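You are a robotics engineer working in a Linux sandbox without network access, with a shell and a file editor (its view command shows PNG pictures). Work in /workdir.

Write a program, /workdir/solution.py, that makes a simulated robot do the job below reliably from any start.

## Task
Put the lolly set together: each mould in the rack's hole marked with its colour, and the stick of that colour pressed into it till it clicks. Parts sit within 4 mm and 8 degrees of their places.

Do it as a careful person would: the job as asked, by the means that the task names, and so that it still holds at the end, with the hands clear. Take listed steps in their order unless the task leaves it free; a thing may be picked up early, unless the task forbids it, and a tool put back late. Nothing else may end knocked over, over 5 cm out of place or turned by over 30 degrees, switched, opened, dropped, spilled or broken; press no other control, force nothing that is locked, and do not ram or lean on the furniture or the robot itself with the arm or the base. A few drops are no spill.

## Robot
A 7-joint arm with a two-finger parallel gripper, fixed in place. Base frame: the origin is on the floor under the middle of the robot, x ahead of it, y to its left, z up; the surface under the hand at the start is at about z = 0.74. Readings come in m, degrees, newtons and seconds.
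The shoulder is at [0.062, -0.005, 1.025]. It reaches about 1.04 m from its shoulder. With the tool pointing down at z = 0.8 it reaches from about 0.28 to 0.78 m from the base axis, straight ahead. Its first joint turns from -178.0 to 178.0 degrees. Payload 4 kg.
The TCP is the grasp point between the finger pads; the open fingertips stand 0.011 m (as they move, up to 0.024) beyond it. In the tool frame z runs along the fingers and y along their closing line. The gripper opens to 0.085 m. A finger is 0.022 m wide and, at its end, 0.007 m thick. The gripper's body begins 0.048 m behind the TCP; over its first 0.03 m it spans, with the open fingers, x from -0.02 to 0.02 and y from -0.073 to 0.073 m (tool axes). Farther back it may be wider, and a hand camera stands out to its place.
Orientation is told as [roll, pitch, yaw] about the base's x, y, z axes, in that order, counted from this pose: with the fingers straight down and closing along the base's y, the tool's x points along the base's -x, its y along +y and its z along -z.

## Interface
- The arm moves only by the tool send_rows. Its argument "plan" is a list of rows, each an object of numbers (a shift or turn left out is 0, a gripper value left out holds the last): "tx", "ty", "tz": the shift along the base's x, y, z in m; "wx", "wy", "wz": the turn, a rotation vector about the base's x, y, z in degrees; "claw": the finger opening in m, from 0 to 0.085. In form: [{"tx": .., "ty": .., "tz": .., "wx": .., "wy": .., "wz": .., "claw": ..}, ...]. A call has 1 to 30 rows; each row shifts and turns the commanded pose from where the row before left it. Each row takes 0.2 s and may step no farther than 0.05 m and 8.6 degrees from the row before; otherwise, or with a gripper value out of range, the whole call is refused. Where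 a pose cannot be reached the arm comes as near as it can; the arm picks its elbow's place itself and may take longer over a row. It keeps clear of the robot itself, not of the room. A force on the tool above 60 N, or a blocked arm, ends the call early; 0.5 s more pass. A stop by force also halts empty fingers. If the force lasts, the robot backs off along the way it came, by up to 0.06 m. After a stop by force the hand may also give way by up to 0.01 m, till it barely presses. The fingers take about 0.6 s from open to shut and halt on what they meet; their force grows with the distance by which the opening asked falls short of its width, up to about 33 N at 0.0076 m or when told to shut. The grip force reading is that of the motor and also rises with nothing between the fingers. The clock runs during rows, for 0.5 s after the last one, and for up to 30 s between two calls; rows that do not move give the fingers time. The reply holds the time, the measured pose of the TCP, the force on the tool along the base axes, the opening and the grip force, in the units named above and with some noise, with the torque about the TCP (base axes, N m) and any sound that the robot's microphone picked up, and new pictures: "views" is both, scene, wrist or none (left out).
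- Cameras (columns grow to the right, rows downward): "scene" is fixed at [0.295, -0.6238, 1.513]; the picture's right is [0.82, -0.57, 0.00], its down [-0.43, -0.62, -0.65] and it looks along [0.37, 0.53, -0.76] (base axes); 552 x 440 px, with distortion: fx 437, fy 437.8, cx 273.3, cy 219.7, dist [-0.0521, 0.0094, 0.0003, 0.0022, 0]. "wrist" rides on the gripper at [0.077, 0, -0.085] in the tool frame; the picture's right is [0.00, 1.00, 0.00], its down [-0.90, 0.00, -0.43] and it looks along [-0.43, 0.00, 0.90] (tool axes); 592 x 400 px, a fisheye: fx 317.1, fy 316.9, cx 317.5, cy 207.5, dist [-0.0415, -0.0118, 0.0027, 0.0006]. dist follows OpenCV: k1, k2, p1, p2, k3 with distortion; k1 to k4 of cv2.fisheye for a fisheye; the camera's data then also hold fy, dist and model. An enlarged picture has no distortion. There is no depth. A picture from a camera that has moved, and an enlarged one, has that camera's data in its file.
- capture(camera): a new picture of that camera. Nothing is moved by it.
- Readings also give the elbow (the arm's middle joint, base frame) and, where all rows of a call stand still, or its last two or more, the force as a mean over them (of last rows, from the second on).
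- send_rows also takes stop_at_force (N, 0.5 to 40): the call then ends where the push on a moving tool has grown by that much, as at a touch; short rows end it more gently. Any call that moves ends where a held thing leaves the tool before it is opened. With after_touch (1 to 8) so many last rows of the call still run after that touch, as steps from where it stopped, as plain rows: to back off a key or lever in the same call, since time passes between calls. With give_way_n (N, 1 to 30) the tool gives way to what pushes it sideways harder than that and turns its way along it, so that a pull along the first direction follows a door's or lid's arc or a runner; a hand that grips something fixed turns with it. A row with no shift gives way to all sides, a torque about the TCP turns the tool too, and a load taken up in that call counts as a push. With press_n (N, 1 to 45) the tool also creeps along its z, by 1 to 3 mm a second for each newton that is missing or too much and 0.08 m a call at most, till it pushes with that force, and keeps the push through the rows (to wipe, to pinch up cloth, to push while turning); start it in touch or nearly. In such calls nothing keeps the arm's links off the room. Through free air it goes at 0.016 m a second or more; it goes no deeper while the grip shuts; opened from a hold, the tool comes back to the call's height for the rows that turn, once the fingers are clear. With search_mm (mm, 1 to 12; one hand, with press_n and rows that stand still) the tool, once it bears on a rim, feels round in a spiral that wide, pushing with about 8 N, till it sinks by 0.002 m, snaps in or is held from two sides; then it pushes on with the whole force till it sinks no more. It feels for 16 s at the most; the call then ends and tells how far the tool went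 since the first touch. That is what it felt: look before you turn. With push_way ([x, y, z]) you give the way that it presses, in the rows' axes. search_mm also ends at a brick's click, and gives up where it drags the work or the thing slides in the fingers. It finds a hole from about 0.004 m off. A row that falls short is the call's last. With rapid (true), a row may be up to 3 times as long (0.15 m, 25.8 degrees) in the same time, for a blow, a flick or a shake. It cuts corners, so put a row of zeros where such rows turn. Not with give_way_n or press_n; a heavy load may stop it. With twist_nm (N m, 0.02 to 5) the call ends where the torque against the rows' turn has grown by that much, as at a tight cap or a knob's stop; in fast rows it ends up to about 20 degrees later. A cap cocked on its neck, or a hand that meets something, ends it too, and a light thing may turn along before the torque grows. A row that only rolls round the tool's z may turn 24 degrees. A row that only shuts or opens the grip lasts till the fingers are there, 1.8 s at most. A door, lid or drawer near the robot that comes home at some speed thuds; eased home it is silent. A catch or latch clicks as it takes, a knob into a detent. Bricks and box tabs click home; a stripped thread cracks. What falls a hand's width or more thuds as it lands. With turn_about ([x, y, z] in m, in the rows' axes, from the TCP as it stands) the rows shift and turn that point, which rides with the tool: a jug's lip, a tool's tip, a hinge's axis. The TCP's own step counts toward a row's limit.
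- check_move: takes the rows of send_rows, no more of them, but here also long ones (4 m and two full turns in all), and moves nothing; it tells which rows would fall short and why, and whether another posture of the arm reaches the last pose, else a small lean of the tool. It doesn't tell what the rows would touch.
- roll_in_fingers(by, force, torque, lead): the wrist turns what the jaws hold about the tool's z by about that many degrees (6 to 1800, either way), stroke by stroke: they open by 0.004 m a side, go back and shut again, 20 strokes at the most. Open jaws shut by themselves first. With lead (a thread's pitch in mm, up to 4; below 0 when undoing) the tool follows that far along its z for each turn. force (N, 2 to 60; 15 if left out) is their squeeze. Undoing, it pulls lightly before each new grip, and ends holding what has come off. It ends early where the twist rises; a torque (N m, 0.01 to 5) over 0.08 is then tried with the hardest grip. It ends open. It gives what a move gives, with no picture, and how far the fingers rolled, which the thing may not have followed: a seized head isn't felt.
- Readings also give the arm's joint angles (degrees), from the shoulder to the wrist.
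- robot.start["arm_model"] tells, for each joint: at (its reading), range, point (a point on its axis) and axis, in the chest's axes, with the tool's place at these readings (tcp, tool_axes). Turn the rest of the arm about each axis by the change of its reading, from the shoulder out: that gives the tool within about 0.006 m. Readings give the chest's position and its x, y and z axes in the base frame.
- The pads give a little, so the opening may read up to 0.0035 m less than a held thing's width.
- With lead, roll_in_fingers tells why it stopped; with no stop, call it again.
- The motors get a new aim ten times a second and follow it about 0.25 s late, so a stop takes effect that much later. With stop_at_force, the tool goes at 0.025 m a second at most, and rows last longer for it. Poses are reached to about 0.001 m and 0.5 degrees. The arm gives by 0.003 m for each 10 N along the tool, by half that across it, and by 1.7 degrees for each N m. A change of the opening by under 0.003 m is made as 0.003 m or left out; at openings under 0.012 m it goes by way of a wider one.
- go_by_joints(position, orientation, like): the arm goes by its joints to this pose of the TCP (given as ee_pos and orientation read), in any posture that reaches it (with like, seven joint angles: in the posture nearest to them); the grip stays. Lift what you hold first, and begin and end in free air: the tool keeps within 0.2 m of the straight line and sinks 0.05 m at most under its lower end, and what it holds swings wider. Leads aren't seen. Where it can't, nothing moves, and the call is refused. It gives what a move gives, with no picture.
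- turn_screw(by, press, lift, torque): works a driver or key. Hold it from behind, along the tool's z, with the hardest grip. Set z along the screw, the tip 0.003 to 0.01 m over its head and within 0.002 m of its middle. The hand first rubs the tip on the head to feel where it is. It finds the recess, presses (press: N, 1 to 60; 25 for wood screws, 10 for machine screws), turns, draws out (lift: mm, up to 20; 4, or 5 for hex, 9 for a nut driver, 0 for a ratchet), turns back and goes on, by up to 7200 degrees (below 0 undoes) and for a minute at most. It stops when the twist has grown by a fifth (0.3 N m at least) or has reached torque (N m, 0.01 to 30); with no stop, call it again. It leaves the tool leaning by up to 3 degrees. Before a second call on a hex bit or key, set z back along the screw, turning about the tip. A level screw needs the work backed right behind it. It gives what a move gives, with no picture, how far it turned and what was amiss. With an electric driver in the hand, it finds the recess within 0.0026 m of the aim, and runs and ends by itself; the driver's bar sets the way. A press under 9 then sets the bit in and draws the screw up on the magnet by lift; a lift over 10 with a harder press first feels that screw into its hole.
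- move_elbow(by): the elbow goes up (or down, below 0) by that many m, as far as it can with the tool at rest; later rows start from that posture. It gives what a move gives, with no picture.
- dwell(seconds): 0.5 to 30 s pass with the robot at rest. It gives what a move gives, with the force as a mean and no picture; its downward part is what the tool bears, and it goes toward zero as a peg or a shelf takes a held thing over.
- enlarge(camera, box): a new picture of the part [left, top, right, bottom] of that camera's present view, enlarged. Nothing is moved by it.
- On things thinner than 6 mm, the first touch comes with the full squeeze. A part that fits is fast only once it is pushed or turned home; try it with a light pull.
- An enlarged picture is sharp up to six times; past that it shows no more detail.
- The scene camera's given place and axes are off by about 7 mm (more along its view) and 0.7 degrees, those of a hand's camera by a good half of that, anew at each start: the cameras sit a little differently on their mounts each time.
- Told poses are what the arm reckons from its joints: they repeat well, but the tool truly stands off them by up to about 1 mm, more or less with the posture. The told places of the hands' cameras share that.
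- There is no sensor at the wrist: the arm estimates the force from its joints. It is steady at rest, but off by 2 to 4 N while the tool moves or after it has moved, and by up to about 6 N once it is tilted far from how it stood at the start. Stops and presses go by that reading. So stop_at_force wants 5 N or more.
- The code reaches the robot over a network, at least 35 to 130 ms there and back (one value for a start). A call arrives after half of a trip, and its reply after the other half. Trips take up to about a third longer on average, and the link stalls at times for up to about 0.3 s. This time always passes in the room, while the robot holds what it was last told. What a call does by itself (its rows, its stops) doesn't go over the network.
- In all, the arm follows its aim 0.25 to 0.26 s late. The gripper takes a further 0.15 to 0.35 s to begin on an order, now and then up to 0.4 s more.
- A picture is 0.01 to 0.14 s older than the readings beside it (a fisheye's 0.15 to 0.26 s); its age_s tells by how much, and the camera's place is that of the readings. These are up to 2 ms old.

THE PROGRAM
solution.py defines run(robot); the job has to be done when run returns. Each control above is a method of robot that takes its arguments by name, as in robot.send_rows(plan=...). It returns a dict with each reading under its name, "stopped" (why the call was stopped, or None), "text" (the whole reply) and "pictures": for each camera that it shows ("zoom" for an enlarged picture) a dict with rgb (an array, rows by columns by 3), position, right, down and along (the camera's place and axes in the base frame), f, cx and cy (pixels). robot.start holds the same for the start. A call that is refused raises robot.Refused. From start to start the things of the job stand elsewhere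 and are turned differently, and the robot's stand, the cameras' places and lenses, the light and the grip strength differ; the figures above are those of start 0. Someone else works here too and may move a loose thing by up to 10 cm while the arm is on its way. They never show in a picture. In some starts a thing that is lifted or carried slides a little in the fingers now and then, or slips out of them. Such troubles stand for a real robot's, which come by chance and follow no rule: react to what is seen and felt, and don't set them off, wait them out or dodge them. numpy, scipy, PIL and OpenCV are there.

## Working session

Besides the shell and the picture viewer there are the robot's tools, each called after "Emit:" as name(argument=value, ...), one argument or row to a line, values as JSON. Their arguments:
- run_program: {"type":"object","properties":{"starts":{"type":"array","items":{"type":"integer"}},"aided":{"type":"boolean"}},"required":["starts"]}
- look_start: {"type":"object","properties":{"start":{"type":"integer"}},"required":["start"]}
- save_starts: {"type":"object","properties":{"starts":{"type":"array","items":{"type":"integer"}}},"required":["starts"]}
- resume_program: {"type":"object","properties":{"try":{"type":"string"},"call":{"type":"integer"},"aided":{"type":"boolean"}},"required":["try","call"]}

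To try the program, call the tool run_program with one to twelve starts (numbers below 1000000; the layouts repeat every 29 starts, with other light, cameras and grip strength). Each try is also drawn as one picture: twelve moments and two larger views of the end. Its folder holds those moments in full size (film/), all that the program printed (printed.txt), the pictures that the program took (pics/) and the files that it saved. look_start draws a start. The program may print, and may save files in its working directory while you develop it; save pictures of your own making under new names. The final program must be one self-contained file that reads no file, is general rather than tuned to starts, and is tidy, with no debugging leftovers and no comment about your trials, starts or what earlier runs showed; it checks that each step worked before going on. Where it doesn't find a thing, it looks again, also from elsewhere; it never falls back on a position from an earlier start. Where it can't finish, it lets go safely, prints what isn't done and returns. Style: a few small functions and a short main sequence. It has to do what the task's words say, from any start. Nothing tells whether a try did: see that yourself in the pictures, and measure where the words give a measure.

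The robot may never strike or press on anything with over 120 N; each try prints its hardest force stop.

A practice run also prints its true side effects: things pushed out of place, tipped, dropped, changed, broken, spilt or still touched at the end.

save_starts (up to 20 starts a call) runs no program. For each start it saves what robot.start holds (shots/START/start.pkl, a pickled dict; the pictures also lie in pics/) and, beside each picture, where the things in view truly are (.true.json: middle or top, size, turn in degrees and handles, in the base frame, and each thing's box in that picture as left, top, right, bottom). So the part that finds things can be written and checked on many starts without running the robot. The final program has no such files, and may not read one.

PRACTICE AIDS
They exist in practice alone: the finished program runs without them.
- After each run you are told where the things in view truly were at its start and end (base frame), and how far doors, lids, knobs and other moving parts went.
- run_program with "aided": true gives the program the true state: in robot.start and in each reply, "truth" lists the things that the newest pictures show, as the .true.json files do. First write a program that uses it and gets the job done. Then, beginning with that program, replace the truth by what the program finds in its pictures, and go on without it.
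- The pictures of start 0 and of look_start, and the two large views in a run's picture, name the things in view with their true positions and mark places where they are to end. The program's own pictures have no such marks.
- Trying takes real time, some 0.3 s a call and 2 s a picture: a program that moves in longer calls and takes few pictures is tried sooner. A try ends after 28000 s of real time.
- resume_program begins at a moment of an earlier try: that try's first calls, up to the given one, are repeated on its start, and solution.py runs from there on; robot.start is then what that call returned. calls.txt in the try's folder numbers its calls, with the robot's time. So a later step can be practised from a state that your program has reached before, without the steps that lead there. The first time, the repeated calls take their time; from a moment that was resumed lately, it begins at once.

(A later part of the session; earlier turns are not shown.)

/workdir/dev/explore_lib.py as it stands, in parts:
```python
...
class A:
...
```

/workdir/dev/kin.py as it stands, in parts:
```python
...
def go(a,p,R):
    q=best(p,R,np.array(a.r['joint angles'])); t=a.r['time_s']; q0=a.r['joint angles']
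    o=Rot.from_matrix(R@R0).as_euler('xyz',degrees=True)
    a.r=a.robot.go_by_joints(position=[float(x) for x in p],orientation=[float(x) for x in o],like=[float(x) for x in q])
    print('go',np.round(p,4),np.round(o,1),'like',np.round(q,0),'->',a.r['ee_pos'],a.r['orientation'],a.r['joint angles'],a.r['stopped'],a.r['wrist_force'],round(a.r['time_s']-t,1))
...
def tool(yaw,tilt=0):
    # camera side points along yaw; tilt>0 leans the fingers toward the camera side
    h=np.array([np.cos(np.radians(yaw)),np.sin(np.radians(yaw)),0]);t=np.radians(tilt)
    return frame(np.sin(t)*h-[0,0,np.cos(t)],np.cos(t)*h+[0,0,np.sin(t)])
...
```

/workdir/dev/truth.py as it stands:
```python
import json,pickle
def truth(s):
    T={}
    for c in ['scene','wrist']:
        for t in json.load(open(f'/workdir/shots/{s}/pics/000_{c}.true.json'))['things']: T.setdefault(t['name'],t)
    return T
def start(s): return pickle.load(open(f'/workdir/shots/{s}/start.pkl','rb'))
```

View /workdir/dev/a.png

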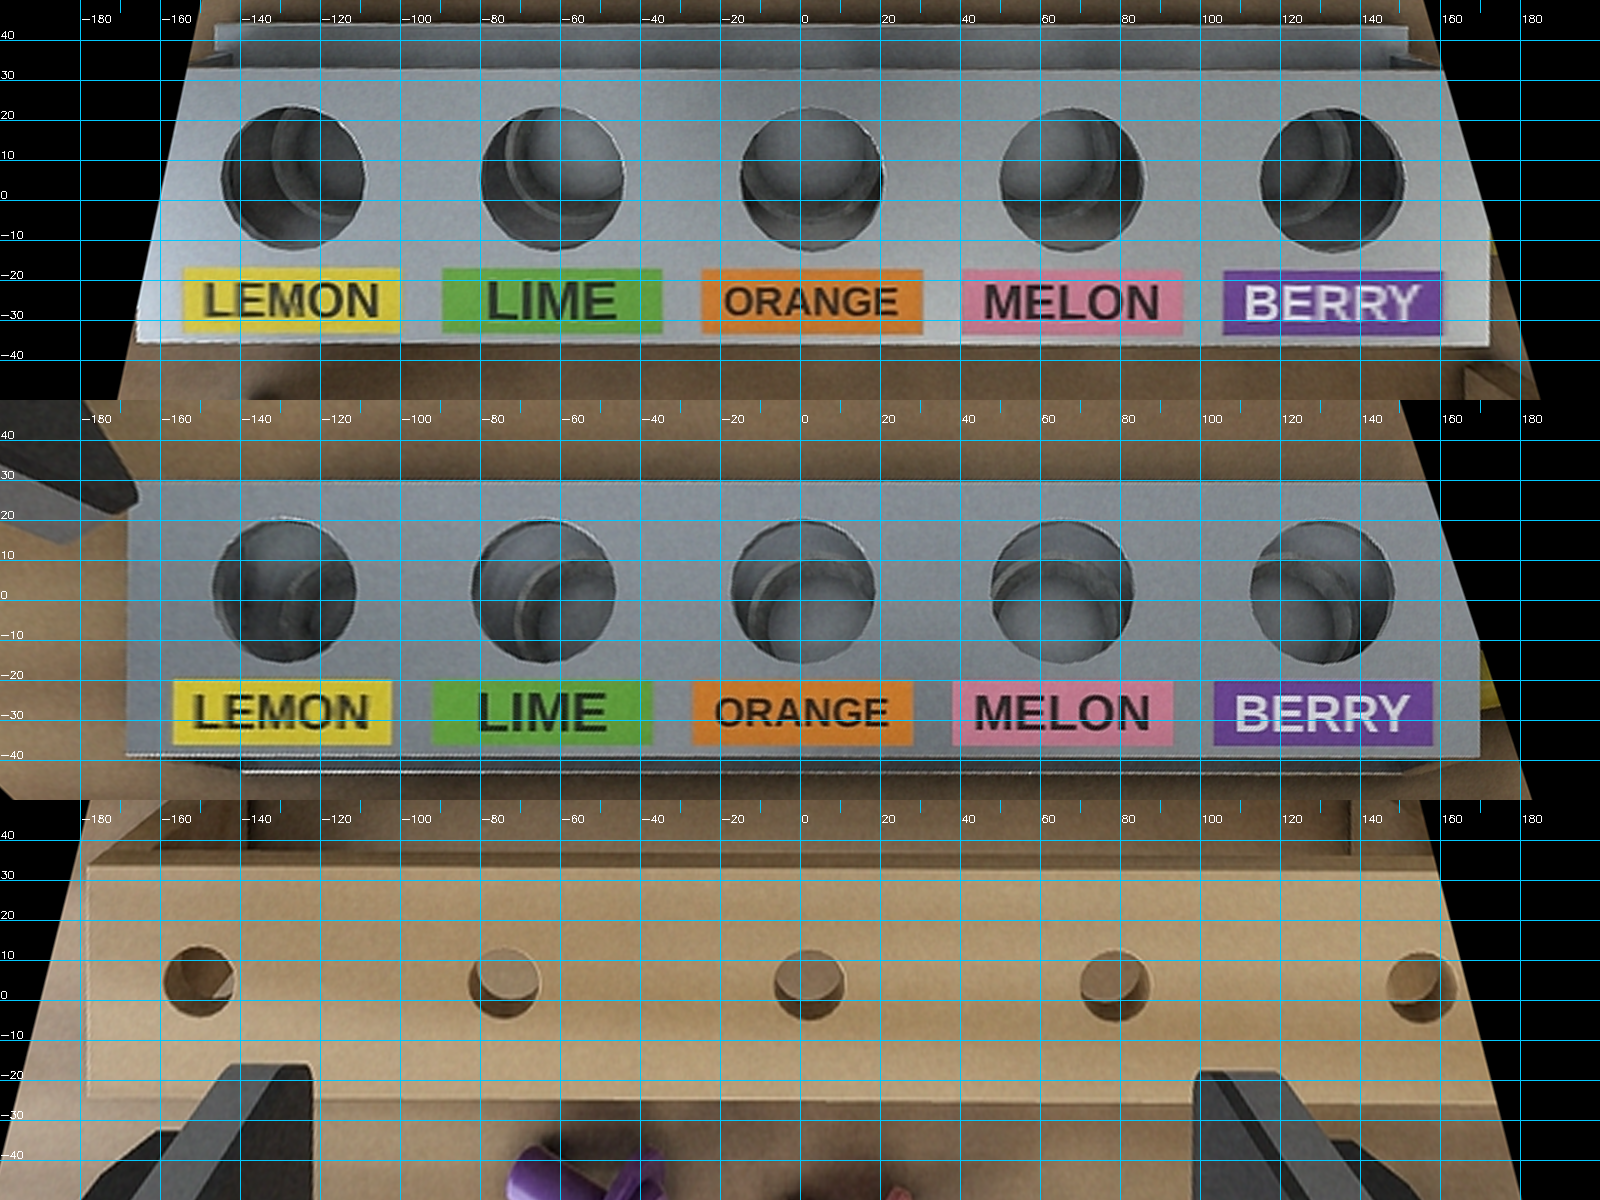

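```bash
cd /workdir
cat dev/explore_lib.py dev/kin.py > solution.py; cat >> solution.py <<'E'
import time
def polar(az,r,z): return np.array([0.06+r*np.cos(np.radians(az)),r*np.sin(np.radians(az)),z])
def run(robot):
    t0=time.time()
    a=A(robot); T={t['name']:t for t in robot.start['truth']}
    c=T['lolly rack']['centre']; az=np.degrees(np.arctan2(c[1],c[0]-0.06)); rr=min(np.hypot(c[0]-0.06,c[1]),0.62)
    out=dict(start=robot.start,views=[],truth=T)
    P=[(polar(az+d,0.40,1.03),tool(az+d,25)) for d in (-35,0,35)]+[(polar(az+d,0.6,1.02),tool(az+d,10)) for d in (33,0,-33)]+[(polar(az,rr-0.03,0.98),tool(az+d,0)) for d in (-80,80)]
    for k,(p,R) in enumerate(P):
        go(a,p,R); t1=time.time()
        a.r=robot.dwell(seconds=0.5)
        r=robot.capture(camera='wrist'); t2=time.time()
        v=dict(pic=r['pictures']['wrist'],reading={k:v for k,v in a.r.items() if k!='pictures'})
        for t in r.get('truth',[]): T.setdefault(t['name'],t)
        if k in (4,6,7): v['zoom']=robot.enlarge(camera='wrist',box=[150,0,485,300])['pictures']['zoom']
        out['views'].append(v); print('real',t1-t0,t2-t1)
    pickle.dump(out,open('survey.pkl','wb')); print('total',time.time()-t0)
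E
```

```text
(no output)
```

Emit:
run_program(
  starts=[58,59,60,61],
  aided=true,
)

```text
start 58: the program ran to its end; ended at 45 s after 27 calls; force stops 0; side effects: none; picture: runs/007_start58/film.png
truly, at the start (base frame, m): lolly rack middle [0.63, -0.12, 0.762], turned -92.0 degrees; yellow lolly mould middle [0.414, -0.319, 0.779], turned -123.0 degrees; green lolly mould middle [0.731, 0.094, 0.779], turned -59.0 degrees; orange lolly mould middle [0.51, -0.423, 0.779], turned 30.0 degrees; pink lolly mould middle [0.529, 0.152, 0.779], turned -110.0 degrees; purple lolly mould middle [0.712, 0.234, 0.779], turned 4.0 degrees; yellow lolly stick middle [0.615, -0.34, 0.765], turned 99.0 degrees; green lolly stick middle [0.567, 0.255, 0.767], turned -39.0 degrees; orange lolly stick middle [0.73, -0.377, 0.767], turned -30.0 degrees; pink lolly stick middle [0.418, -0.17, 0.767], turned 155.0 degrees; purple lolly stick middle [0.43, -0.091, 0.767], turned 145.0 degrees; stick drainer middle [0.534, -0.135, 0.772], turned -90.0 degrees
truly, at the end (base frame, m): lolly rack middle [0.63, -0.12, 0.762], turned -92.0 degrees; yellow lolly mould middle [0.414, -0.319, 0.779], turned -123.0 degrees; green lolly mould middle [0.731, 0.094, 0.779], turned -59.0 degrees; orange lolly mould middle [0.51, -0.423, 0.779], turned 30.0 degrees; pink lolly mould middle [0.529, 0.152, 0.779], turned -110.0 degrees; purple lolly mould middle [0.712, 0.234, 0.779], turned 4.0 degrees; yellow lolly stick middle [0.615, -0.34, 0.765], turned 99.0 degrees; green lolly stick middle [0.567, 0.255, 0.767], turned -39.0 degrees; orange lolly stick middle [0.73, -0.377, 0.767], turned -30.0 degrees; pink lolly stick middle [0.418, -0.17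, 0.767], turned 155.0 degrees; purple lolly stick middle [0.43, -0.091, 0.767], turned 145.0 degrees; stick drainer middle [0.534, -0.135, 0.772], turned -90.0 degrees; leaflet middle [0.901, -0.12, 0.873], turned -83.0 degrees
go [ 0.3334 -0.292   1.03  ] [  0.   25.  133.1] like [-47.  -2.   0. 117.  -0.  40.   0.] -> [0.3339, -0.2919, 1.0299] [0.0, 24.9, 133.2] [-33.4, -2.3, 13.2, 117.6, 1.0, 39.8, -0.8] None [-1.8, -0.4, -0.8] 7.6
real 6.389418601989746 3.591068983078003
go [ 0.4514 -0.0824  1.03  ] [  0.   25.  168.1] like [-12.  -2.  -0. 117.   0.  40.  -0.] -> [0.4515, -0.0819, 1.0302] [0.1, 25.2, 168.0] [-15.8, -2.0, -3.8, 117.4, 0.0, 39.4, -0.1] None [-2.3, -0.4, -0.5] 2.1
real 12.010215520858765 2.5722410678863525
go [0.4279 0.157  1.03  ] [   0.    25.  -156.9] like [ 23.  -2.   0. 117.   0.  40.  -0.] -> [0.4279, 0.1576, 1.0299] [0.1, 25.0, -156.9] [18.0, -1.8, -4.9, 117.2, -0.2, 39.6, 0.3] None [-1.0, -1.4, 0.5] 2.5
real 16.896574020385742 3.511958360671997
go [0.6197 0.2161 1.02  ] [   0.    10.  -158.9] like [21. 34.  0. 65. -0. 71. -0.] -> [0.6198, 0.216, 1.0197] [-0.1, 10.0, -159.0] [21.2, 34.0, 0.4, 64.9, -0.4, 71.0, 0.2] None [-1.2, -2.3, 1.4] 3.3
real 23.319161415100098 3.4409282207489014
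go [ 0.6471 -0.1236  1.02  ] [  0.   10.  168.1] like [-12.  34.   0.  65.  -0.  71.  -0.] -> [0.6469, -0.1245, 1.0206] [-0.3, 9.9, 167.9] [-11.3, 34.1, 1.9, 64.6, -1.5, 71.5, 1.0] None [-0.1, -0.1, 1.1] 2.6
real 29.455182790756226 3.0529842376708984
go [ 0.4851 -0.4234  1.02  ] [  0.   10.  135.1] like [-45.  34.   0.  65.  -0.  71.   0.] -> [0.4848, -0.4236, 1.0196] [0.1, 9.8, 135.3] [-44.7, 34.2, 0.6, 64.6, -0.3, 71.4, 0.5] None [-0.7, -0.4, 0.0] 2.6
real 36.25020241737366 3.5839507579803467
go [ 0.6006 -0.1138  0.98  ] [ 0.   0.  88.1] like [-12.  36.   0.  68.  -0.  76. -80.] -> [0.6007, -0.1138, 0.98] [0.0, 0.1, 88.2] [-11.4, 36.0, 1.1, 68.0, -0.5, 76.1, -79.4] None [-0.3, 0.2, 1.7] 5.0
real 44.20080494880676 3.2450203895568848
go [ 0.6006 -0.1138  0.98  ] [   0.     0.  -111.9] like [-12.  36.   0.  68.  -0.  76.  80.] -> [0.6006, -0.1137, 0.9805] [0.1, -0.1, -112.0] [-12.4, 35.9, -0.8, 68.0, 0.6, 76.0, 79.6] None [0.2, -1.7, -0.8] 9.2
real 57.09960746765137 3.585606098175049
total 62.417208433151245

start 59: the program ran to its end; ended at 44 s after 27 calls; force stops 0; side effects: none; picture: runs/007_start59/film.png
truly, at the start (base frame, m): lolly rack middle [0.632, 0.148, 0.762], turned -87.0 degrees; yellow lolly mould middle [0.412, -0.014, 0.779], turned -105.0 degrees; green lolly mould middle [0.357, 0.255, 0.779], turned 133.0 degrees; orange lolly mould middle [0.517, -0.264, 0.779], turned -137.0 degrees; pink lolly mould middle [0.734, 0.171, 0.779], turned 130.0 degrees; purple lolly mould middle [0.727, 0.36, 0.779], turned -12.0 degrees; yellow lolly stick middle [0.702, -0.105, 0.767], turned 71.0 degrees; green lolly stick middle [0.518, 0.431, 0.767], turned 20.0 degrees; orange lolly stick middle [0.521, -0.097, 0.8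], turned -145.0 degrees; pink lolly stick middle [0.472, 0.095, 0.767], turned 177.0 degrees; purple lolly stick middle [0.609, 0.404, 0.767], turned -70.0 degrees; stick drainer middle [0.535, 0.097, 0.772], turned -91.0 degrees; leaflet middle [0.894, 0.208, 0.873], turned -96.0 degrees
truly, at the end (base frame, m): lolly rack middle [0.632, 0.148, 0.762], turned -87.0 degrees; yellow lolly mould middle [0.412, -0.014, 0.779], turned -105.0 degrees; green lolly mould middle [0.357, 0.255, 0.779], turned 133.0 degrees; orange lolly mould middle [0.517, -0.264, 0.779], turned -137.0 degrees; pink lolly mould middle [0.734, 0.171, 0.779], turned 130.0 degrees; purple lolly mould middle [0.727, 0.36, 0.779], turned -12.0 degrees; yellow lolly stick middle [0.702, -0.105, 0.767], turned 71.0 degrees; green lolly stick middle [0.518, 0.431, 0.767], turned 20.0 degrees; orange lolly stick middle [0.521, -0.097, 0.8], turned -145.0 degrees; pink lolly stick middle [0.472, 0.095, 0.767], turned 177.0 degrees; purple lolly stick middle [0.609, 0.404, 0.767], turned -70.0 degrees; stick drainer middle [0.535, 0.097, 0.772], turned -91.0 degrees; leaflet middle [0.894, 0.208, 0.873], turned -96.0 degrees
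go [ 0.4347 -0.14    1.03  ] [  0.   25.  159.5] like [-20.  -2.   0. 117.   0.  40.  -0.] -> [0.4347, -0.1402, 1.0299] [0.1, 25.2, 159.5] [-29.8, -1.9, -8.8, 117.4, -0.7, 39.3, 0.9] None [-0.1, -1.1, -2.2] 8.2
real 6.908137321472168 3.656715154647827
go [0.4472 0.1002 1.03  ] [   0.    25.  -165.5] like [ 15.  -2.  -0. 117.   0.  40.  -0.] -> [0.4473, 0.1007, 1.0301] [0.2, 24.9, -165.3] [7.7, -1.8, -6.5, 117.1, -0.2, 39.7, 0.5] None [0.8, -2.2, -2.5] 2.8
real 12.984869956970215 2.618501901626587
go [0.3197 0.3042 1.03  ] [   0.    25.  -130.5] like [ 50.  -2.   0. 117.   0.  40.  -0.] -> [0.319, 0.3046, 1.0303] [-0.1, 25.2, -130.4] [41.5, -2.0, -7.4, 117.4, -1.0, 39.3, 1.3] None [1.0, -0.9, -4.2] 2.4
real 18.306174755096436 2.7544400691986084
go [0.4653 0.4424 1.02  ] [   0.    10.  -132.5] like [48. 34.  0. 65. -0. 71.  0.] -> [0.4658, 0.4426, 1.02] [0.2, 10.1, -132.6] [47.9, 34.1, 0.8, 64.8, -0.3, 71.0, 0.1] None [-0.3, -0.1, -2.0] 3.1
real 24.042245149612427 3.9525156021118164
go [0.6409 0.1503 1.02  ] [   0.    10.  -165.5] like [15. 34.  0. 65. -0. 71.  0.] -> [0.6407, 0.1503, 1.0198] [-0.1, 10.1, -165.6] [14.1, 34.0, -0.5, 65.0, 0.2, 70.9, -0.1] None [1.0, 0.4, -2.1] 2.3
real 30.452973127365112 3.0038352012634277
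go [ 0.629  -0.1903  1.02  ] [  0.   10.  161.5] like [-18.  34.  -0.  65.   0.  71.  -0.] -> [0.6286, -0.1909, 1.0198] [0.0, 9.9, 161.4] [-18.5, 34.1, 0.5, 64.7, -0.4, 71.2, 0.3] None [0.7, 0.0, -1.6] 2.4
real 36.9995002746582 3.256347894668579
go [0.603  0.1405 0.98  ] [  0.    0.  114.5] like [ 15.  37.   0.  66.  -0.  77. -80.] -> [0.6024, 0.1409, 0.9807] [-0.2, 0.2, 114.4] [14.7, 36.9, 0.3, 66.1, -0.1, 76.7, -80.0] None [-0.4, 0.4, -3.0] 4.9
real 44.089757680892944 3.6814942359924316
go [0.603  0.1405 0.98  ] [  0.    0.  -85.5] like [15. 37.  0. 66. -0. 77. 80.] -> [0.6028, 0.1405, 0.9802] [0.2, -0.1, -85.6] [13.6, 37.1, -1.7, 65.9, 1.2, 76.8, 79.2] None [-0.8, -1.5, -1.4] 9.0
real 57.130969762802124 3.7007980346679688
total 62.70355582237244

start 60: the program ran to its end; ended at 42 s after 27 calls; force stops 0; side effects: none; picture: runs/007_start60/film.png
truly, at the start (base frame, m): lolly rack middle [0.641, -0.142, 0.762], turned -89.0 degrees; yellow lolly mould middle [0.643, -0.412, 0.779], turned -134.0 degrees; green lolly mould middle [0.64, 0.19, 0.779], turned -107.0 degrees; orange lolly mould middle [0.448, -0.084, 0.779], turned 104.0 degrees; pink lolly mould middle [0.723, -0.104, 0.779], turned -167.0 degrees; purple lolly mould middle [0.445, 0.154, 0.779], turned 55.0 degrees; yellow lolly stick middle [0.474, -0.422, 0.767], turned -42.0 degrees; green lolly stick middle [0.524, 0.096, 0.767], turned 111.0 degrees; orange lolly stick middle [0.75, -0.367, 0.767], turned -13.0 degrees; pink lolly stick middle [0.709, 0.065, 0.767], turned 61.0 degrees; purple lolly stick middle [0.487, -0.235, 0.767], turned -34.0 degrees; stick drainer middle [0.537, -0.143, 0.772], turned -89.0 degrees
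truly, at the end (base frame, m): lolly rack middle [0.641, -0.142, 0.762], turned -89.0 degrees; yellow lolly mould middle [0.643, -0.412, 0.779], turned -134.0 degrees; green lolly mould middle [0.64, 0.19, 0.779], turned -107.0 degrees; orange lolly mould middle [0.448, -0.084, 0.779], turned 104.0 degrees; pink lolly mould middle [0.723, -0.104, 0.779], turned -167.0 degrees; purple lolly mould middle [0.445, 0.154, 0.779], turned 55.0 degrees; yellow lolly stick middle [0.474, -0.422, 0.767], turned -42.0 degrees; green lolly stick middle [0.524, 0.096, 0.767], turned 111.0 degrees; orange lolly stick middle [0.75, -0.367, 0.767], turned -13.0 degrees; pink lolly stick middle [0.709, 0.065, 0.767], turned 61.0 degrees; purple lolly stick middle [0.487, -0.235, 0.767], turned -34.0 degrees; stick drainer middle [0.537, -0.143, 0.772], turned -89.0 degrees; leaflet middle [0.92, -0.119, 0.873], turned -94.0 degrees
go [ 0.3238 -0.3007  1.03  ] [  0.   25.  131.3] like [-49.  -2.   0. 117.  -0.  40.   0.] -> [0.3234, -0.3014, 1.0306] [-0.1, 25.0, 131.3] [-53.8, -1.9, -4.3, 117.2, -0.9, 39.7, 1.3] None [1.6, 0.0, -1.0] 7.1
real 6.055136442184448 3.5668983459472656
go [ 0.4486 -0.095   1.03  ] [  0.   25.  166.3] like [-14.  -2.  -0. 117.  -0.  40.  -0.] -> [0.4487, -0.0949, 1.0304] [0.2, 25.0, 166.5] [-18.1, -1.9, -4.1, 117.3, -0.1, 39.6, 0.4] None [0.4, -1.2, -0.9] 2.4
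real 11.853510856628418 2.592454671859741
go [0.4328 0.1451 1.03  ] [   0.    25.  -158.7] like [ 21.  -2.   0. 117.  -0.  40.  -0.] -> [0.4329, 0.1457, 1.03] [0.2, 25.0, -158.5] [17.3, -1.8, -3.8, 117.2, -0.1, 39.7, 0.4] None [0.3, -2.6, 0.9] 2.4
real 16.74138379096985 3.522275924682617
go [0.6264 0.198  1.02  ] [   0.    10.  -160.7] like [19. 34. -0. 65.  0. 71. -0.] -> [0.6264, 0.1983, 1.0199] [0.0, 10.0, -160.7] [19.6, 34.0, 0.7, 64.9, -0.5, 71.1, 0.4] None [-0.9, -1.0, 0.1] 3.2
real 22.908345699310303 3.742987871170044
go [ 0.6428 -0.1425  1.02  ] [  0.   10.  166.3] like [-14.  34.   0.  65.  -0.  71.   0.] -> [0.6427, -0.1429, 1.0204] [-0.3, 10.0, 166.0] [-13.8, 34.0, 0.5, 64.9, -0.6, 71.1, 0.3] None [0.7, 1.0, -1.0] 2.3
real 29.07646107673645 2.828092336654663
go [ 0.4712 -0.4369  1.02  ] [  0.   10.  133.3] like [-47.  34.  -0.  65.   0.  71.   0.] -> [0.4711, -0.4374, 1.02] [-0.2, 9.9, 133.6] [-46.2, 34.2, 1.7, 64.6, -1.4, 71.4, 1.4] None [2.2, 0.9, -1.1] 2.5
real 35.690792083740234 3.3862266540527344
go [ 0.6119 -0.1349  0.98  ] [ 0.   0.  86.3] like [-14.  38.  -0.  64.   0.  78. -80.] -> [0.6117, -0.1349, 0.98] [-0.2, 0.1, 86.4] [-12.4, 38.0, 2.8, 64.2, -1.7, 77.6, -78.5] None [0.2, -1.6, 0.3] 4.8
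real 43.05487251281738 3.0177977085113525
go [ 0.6119 -0.1349  0.98  ] [   0.     0.  -113.7] like [-14.  38.  -0.  64.   0.  78.  80.] -> [0.6122, -0.1352, 0.98] [0.1, 0.0, -113.9] [-14.5, 38.3, -1.3, 63.8, 0.9, 77.8, 79.4] None [0.6, 0.0, 0.1] 8.9
real 55.51562166213989 3.6344995498657227
total 60.64245271682739

start 61: the program ran to its end; ended at 43 s after 27 calls; force stops 0; side effects: none; picture: runs/007_start61/film.png
truly, at the start (base frame, m): lolly rack middle [0.632, -0.127, 0.762], turned -91.0 degrees; yellow lolly mould middle [0.718, -0.305, 0.779], turned 144.0 degrees; green lolly mould middle [0.579, 0.257, 0.779], turned 163.0 degrees; orange lolly mould middle [0.573, -0.458, 0.779], turned 132.0 degrees; pink lolly mould middle [0.532, 0.105, 0.779], turned -81.0 degrees; purple lolly mould middle [0.554, 0.188, 0.779], turned -119.0 degrees; yellow lolly stick middle [0.454, -0.065, 0.767], turned -38.0 degrees; green lolly stick middle [0.704, 0.215, 0.767], turned -32.0 degrees; orange lolly stick middle [0.495, -0.361, 0.767], turned 51.0 degrees; pink lolly stick middle [0.478, -0.124, 0.767], turned 46.0 degrees; purple lolly stick middle [0.657, 0.105, 0.767], turned -29.0 degrees; stick drainer middle [0.534, -0.135, 0.772], turned -90.0 degrees
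truly, at the end (base frame, m): lolly rack middle [0.632, -0.127, 0.762], turned -91.0 degrees; yellow lolly mould middle [0.718, -0.305, 0.779], turned 144.0 degrees; green lolly mould middle [0.579, 0.257, 0.779], turned 163.0 degrees; orange lolly mould middle [0.573, -0.458, 0.779], turned 132.0 degrees; pink lolly mould middle [0.532, 0.105, 0.779], turned -81.0 degrees; purple lolly mould middle [0.554, 0.188, 0.779], turned -119.0 degrees; yellow lolly stick middle [0.454, -0.065, 0.767], turned -38.0 degrees; green lolly stick middle [0.704, 0.215, 0.767], turned -32.0 degrees; orange lolly stick middle [0.495, -0.361, 0.767], turned 51.0 degrees; pink lolly stick middle [0.478, -0.124, 0.767], turned 46.0 degrees; purple lolly stick middle [0.657, 0.105, 0.767], turned -29.0 degrees; stick drainer middle [0.534, -0.135, 0.772], turned -90.0 degrees; leaflet middle [0.888, -0.245, 0.873], turned -89.0 degrees
go [ 0.3301 -0.295   1.03  ] [  0.   25.  132.5] like [-48.  -2.  -0. 117.  -0.  40.   0.] -> [0.3306, -0.2954, 1.0304] [-0.2, 25.1, 132.4] [-37.7, -2.4, 9.7, 117.7, 0.4, 39.5, -0.3] None [0.6, -0.6, 0.0] 7.5
real 6.3414695262908936 3.552215576171875
go [ 0.4505 -0.0867  1.03  ] [  0.   25.  167.5] like [-13.  -2.  -0. 117.  -0.  40.   0.] -> [0.4503, -0.0862, 1.0302] [0.1, 25.1, 167.6] [-19.9, -1.9, -6.9, 117.3, -0.6, 39.5, 0.8] None [-1.2, -1.2, -0.3] 2.2
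real 11.703226327896118 2.618612051010132
go [0.4296 0.153  1.03  ] [   0.    25.  -157.5] like [ 22.  -2.  -0. 117.  -0.  40.   0.] -> [0.4293, 0.1532, 1.0303] [0.1, 24.9, -157.5] [16.2, -1.9, -5.9, 117.2, -0.4, 39.8, 0.6] None [0.9, -0.7, 0.7] 2.7
real 17.019234895706177 3.410491466522217
go [0.6221 0.2099 1.02  ] [   0.    10.  -159.5] like [20. 34.  0. 65. -0. 71.  0.] -> [0.6219, 0.2097, 1.0194] [0.0, 9.9, -159.4] [20.6, 34.1, 0.6, 64.9, -0.5, 71.1, 0.7] None [-1.9, -0.6, 2.1] 3.2
real 23.20644974708557 3.515686273574829
go [ 0.6457 -0.13    1.02  ] [  0.   10.  167.5] like [-13.  34.  -0.  65.   0.  71.  -0.] -> [0.6456, -0.1305, 1.0197] [-0.2, 9.8, 167.6] [-12.3, 34.2, 0.9, 64.7, -0.9, 71.3, 0.9] None [-0.9, 1.0, 0.3] 2.3
real 29.076983213424683 2.9938321113586426
go [ 0.4804 -0.4281  1.02  ] [  0.   10.  134.5] like [-46.  34.  -0.  65.   0.  71.  -0.] -> [0.4803, -0.4283, 1.0199] [0.1, 10.0, 134.3] [-44.5, 34.0, 2.1, 64.9, -1.3, 71.1, 0.8] None [0.4, 0.4, 1.8] 2.4
real 35.57449245452881 3.456063747406006
go [ 0.6027 -0.1205  0.98  ] [ 0.   0.  87.5] like [-13.  37.   0.  67.  -0.  76. -80.] -> [0.6024, -0.1202, 0.9795] [0.1, 0.3, 87.5] [-12.1, 36.5, 0.7, 67.1, -0.1, 76.5, -79.8] None [-0.3, -1.0, 0.9] 4.8
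real 43.07685947418213 3.2211427688598633
go [ 0.6027 -0.1205  0.98  ] [   0.     0.  -112.5] like [-13.  37.   0.  67.  -0.  76.  80.] -> [0.6028, -0.1206, 0.9804] [0.1, -0.1, -112.8] [-13.1, 36.5, -0.9, 67.0, 0.6, 76.4, 79.4] None [0.2, -0.2, 0.8] 8.9
real 55.59204387664795 3.6320974826812744
total 60.86183142662048
```

```bash
cd /workdir; ls -d runs/*; cat $(ls -d runs/* | tail -1)/printed.txt | cut -c1-220
```

```text
runs/002_start1
runs/004_start0
runs/005_start0
runs/006_start0
runs/007_start58
runs/007_start59
runs/007_start60
runs/007_start61
go [ 0.3301 -0.295   1.03  ] [  0.   25.  132.5] like [-48.  -2.  -0. 117.  -0.  40.   0.] -> [0.3306, -0.2954, 1.0304] [-0.2, 25.1, 132.4] [-37.7, -2.4, 9.7, 117.7, 0.4, 39.5, -0.3] None [0.6, -0.6, 0.0] 7.5
real 6.3414695262908936 3.552215576171875
go [ 0.4505 -0.0867  1.03  ] [  0.   25.  167.5] like [-13.  -2.  -0. 117.  -0.  40.   0.] -> [0.4503, -0.0862, 1.0302] [0.1, 25.1, 167.6] [-19.9, -1.9, -6.9, 117.3, -0.6, 39.5, 0.8] None [-1.2, -1.2, -0.3] 2.2
real 11.703226327896118 2.618612051010132
go [0.4296 0.153  1.03  ] [   0.    25.  -157.5] like [ 22.  -2.  -0. 117.  -0.  40.   0.] -> [0.4293, 0.1532, 1.0303] [0.1, 24.9, -157.5] [16.2, -1.9, -5.9, 117.2, -0.4, 39.8, 0.6] None [0.9, -0.7, 0.7] 2.7
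real 17.019234895706177 3.410491466522217
go [0.6221 0.2099 1.02  ] [   0.    10.  -159.5] like [20. 34.  0. 65. -0. 71.  0.] -> [0.6219, 0.2097, 1.0194] [0.0, 9.9, -159.4] [20.6, 34.1, 0.6, 64.9, -0.5, 71.1, 0.7] None [-1.9, -0.6, 2.1] 3.2
real 23.20644974708557 3.515686273574829
go [ 0.6457 -0.13    1.02  ] [  0.   10.  167.5] like [-13.  34.  -0.  65.   0.  71.  -0.] -> [0.6456, -0.1305, 1.0197] [-0.2, 9.8, 167.6] [-12.3, 34.2, 0.9, 64.7, -0.9, 71.3, 0.9] None [-0.9, 1.0, 0.3] 2.3
real 29.076983213424683 2.9938321113586426
go [ 0.4804 -0.4281  1.02  ] [  0.   10.  134.5] like [-46.  34.  -0.  65.   0.  71.  -0.] -> [0.4803, -0.4283, 1.0199] [0.1, 10.0, 134.3] [-44.5, 34.0, 2.1, 64.9, -1.3, 71.1, 0.8] None [0.4, 0.4, 1.8] 2.4
real 35.57449245452881 3.456063747406006
go [ 0.6027 -0.1205  0.98  ] [ 0.   0.  87.5] like [-13.  37.   0.  67.  -0.  76. -80.] -> [0.6024, -0.1202, 0.9795] [0.1, 0.3, 87.5] [-12.1, 36.5, 0.7, 67.1, -0.1, 76.5, -79.8] None [-0.3, -1.0, 0.9] 4.8
real 43.07685947418213 3.2211427688598633
go [ 0.6027 -0.1205  0.98  ] [   0.     0.  -112.5] like [-13.  37.   0.  67.  -0.  76.  80.] -> [0.6028, -0.1206, 0.9804] [0.1, -0.1, -112.8] [-13.1, 36.5, -0.9, 67.0, 0.6, 76.4, 79.4] None [0.2, -0.2, 0.8] 8.9
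real 55.59204387664795 3.6320974826812744
total 60.86183142662048
```

```bash
cd /workdir; sed -i '1i print=lambda *a,**k: None' solution.py
```

```text
(no output)
```

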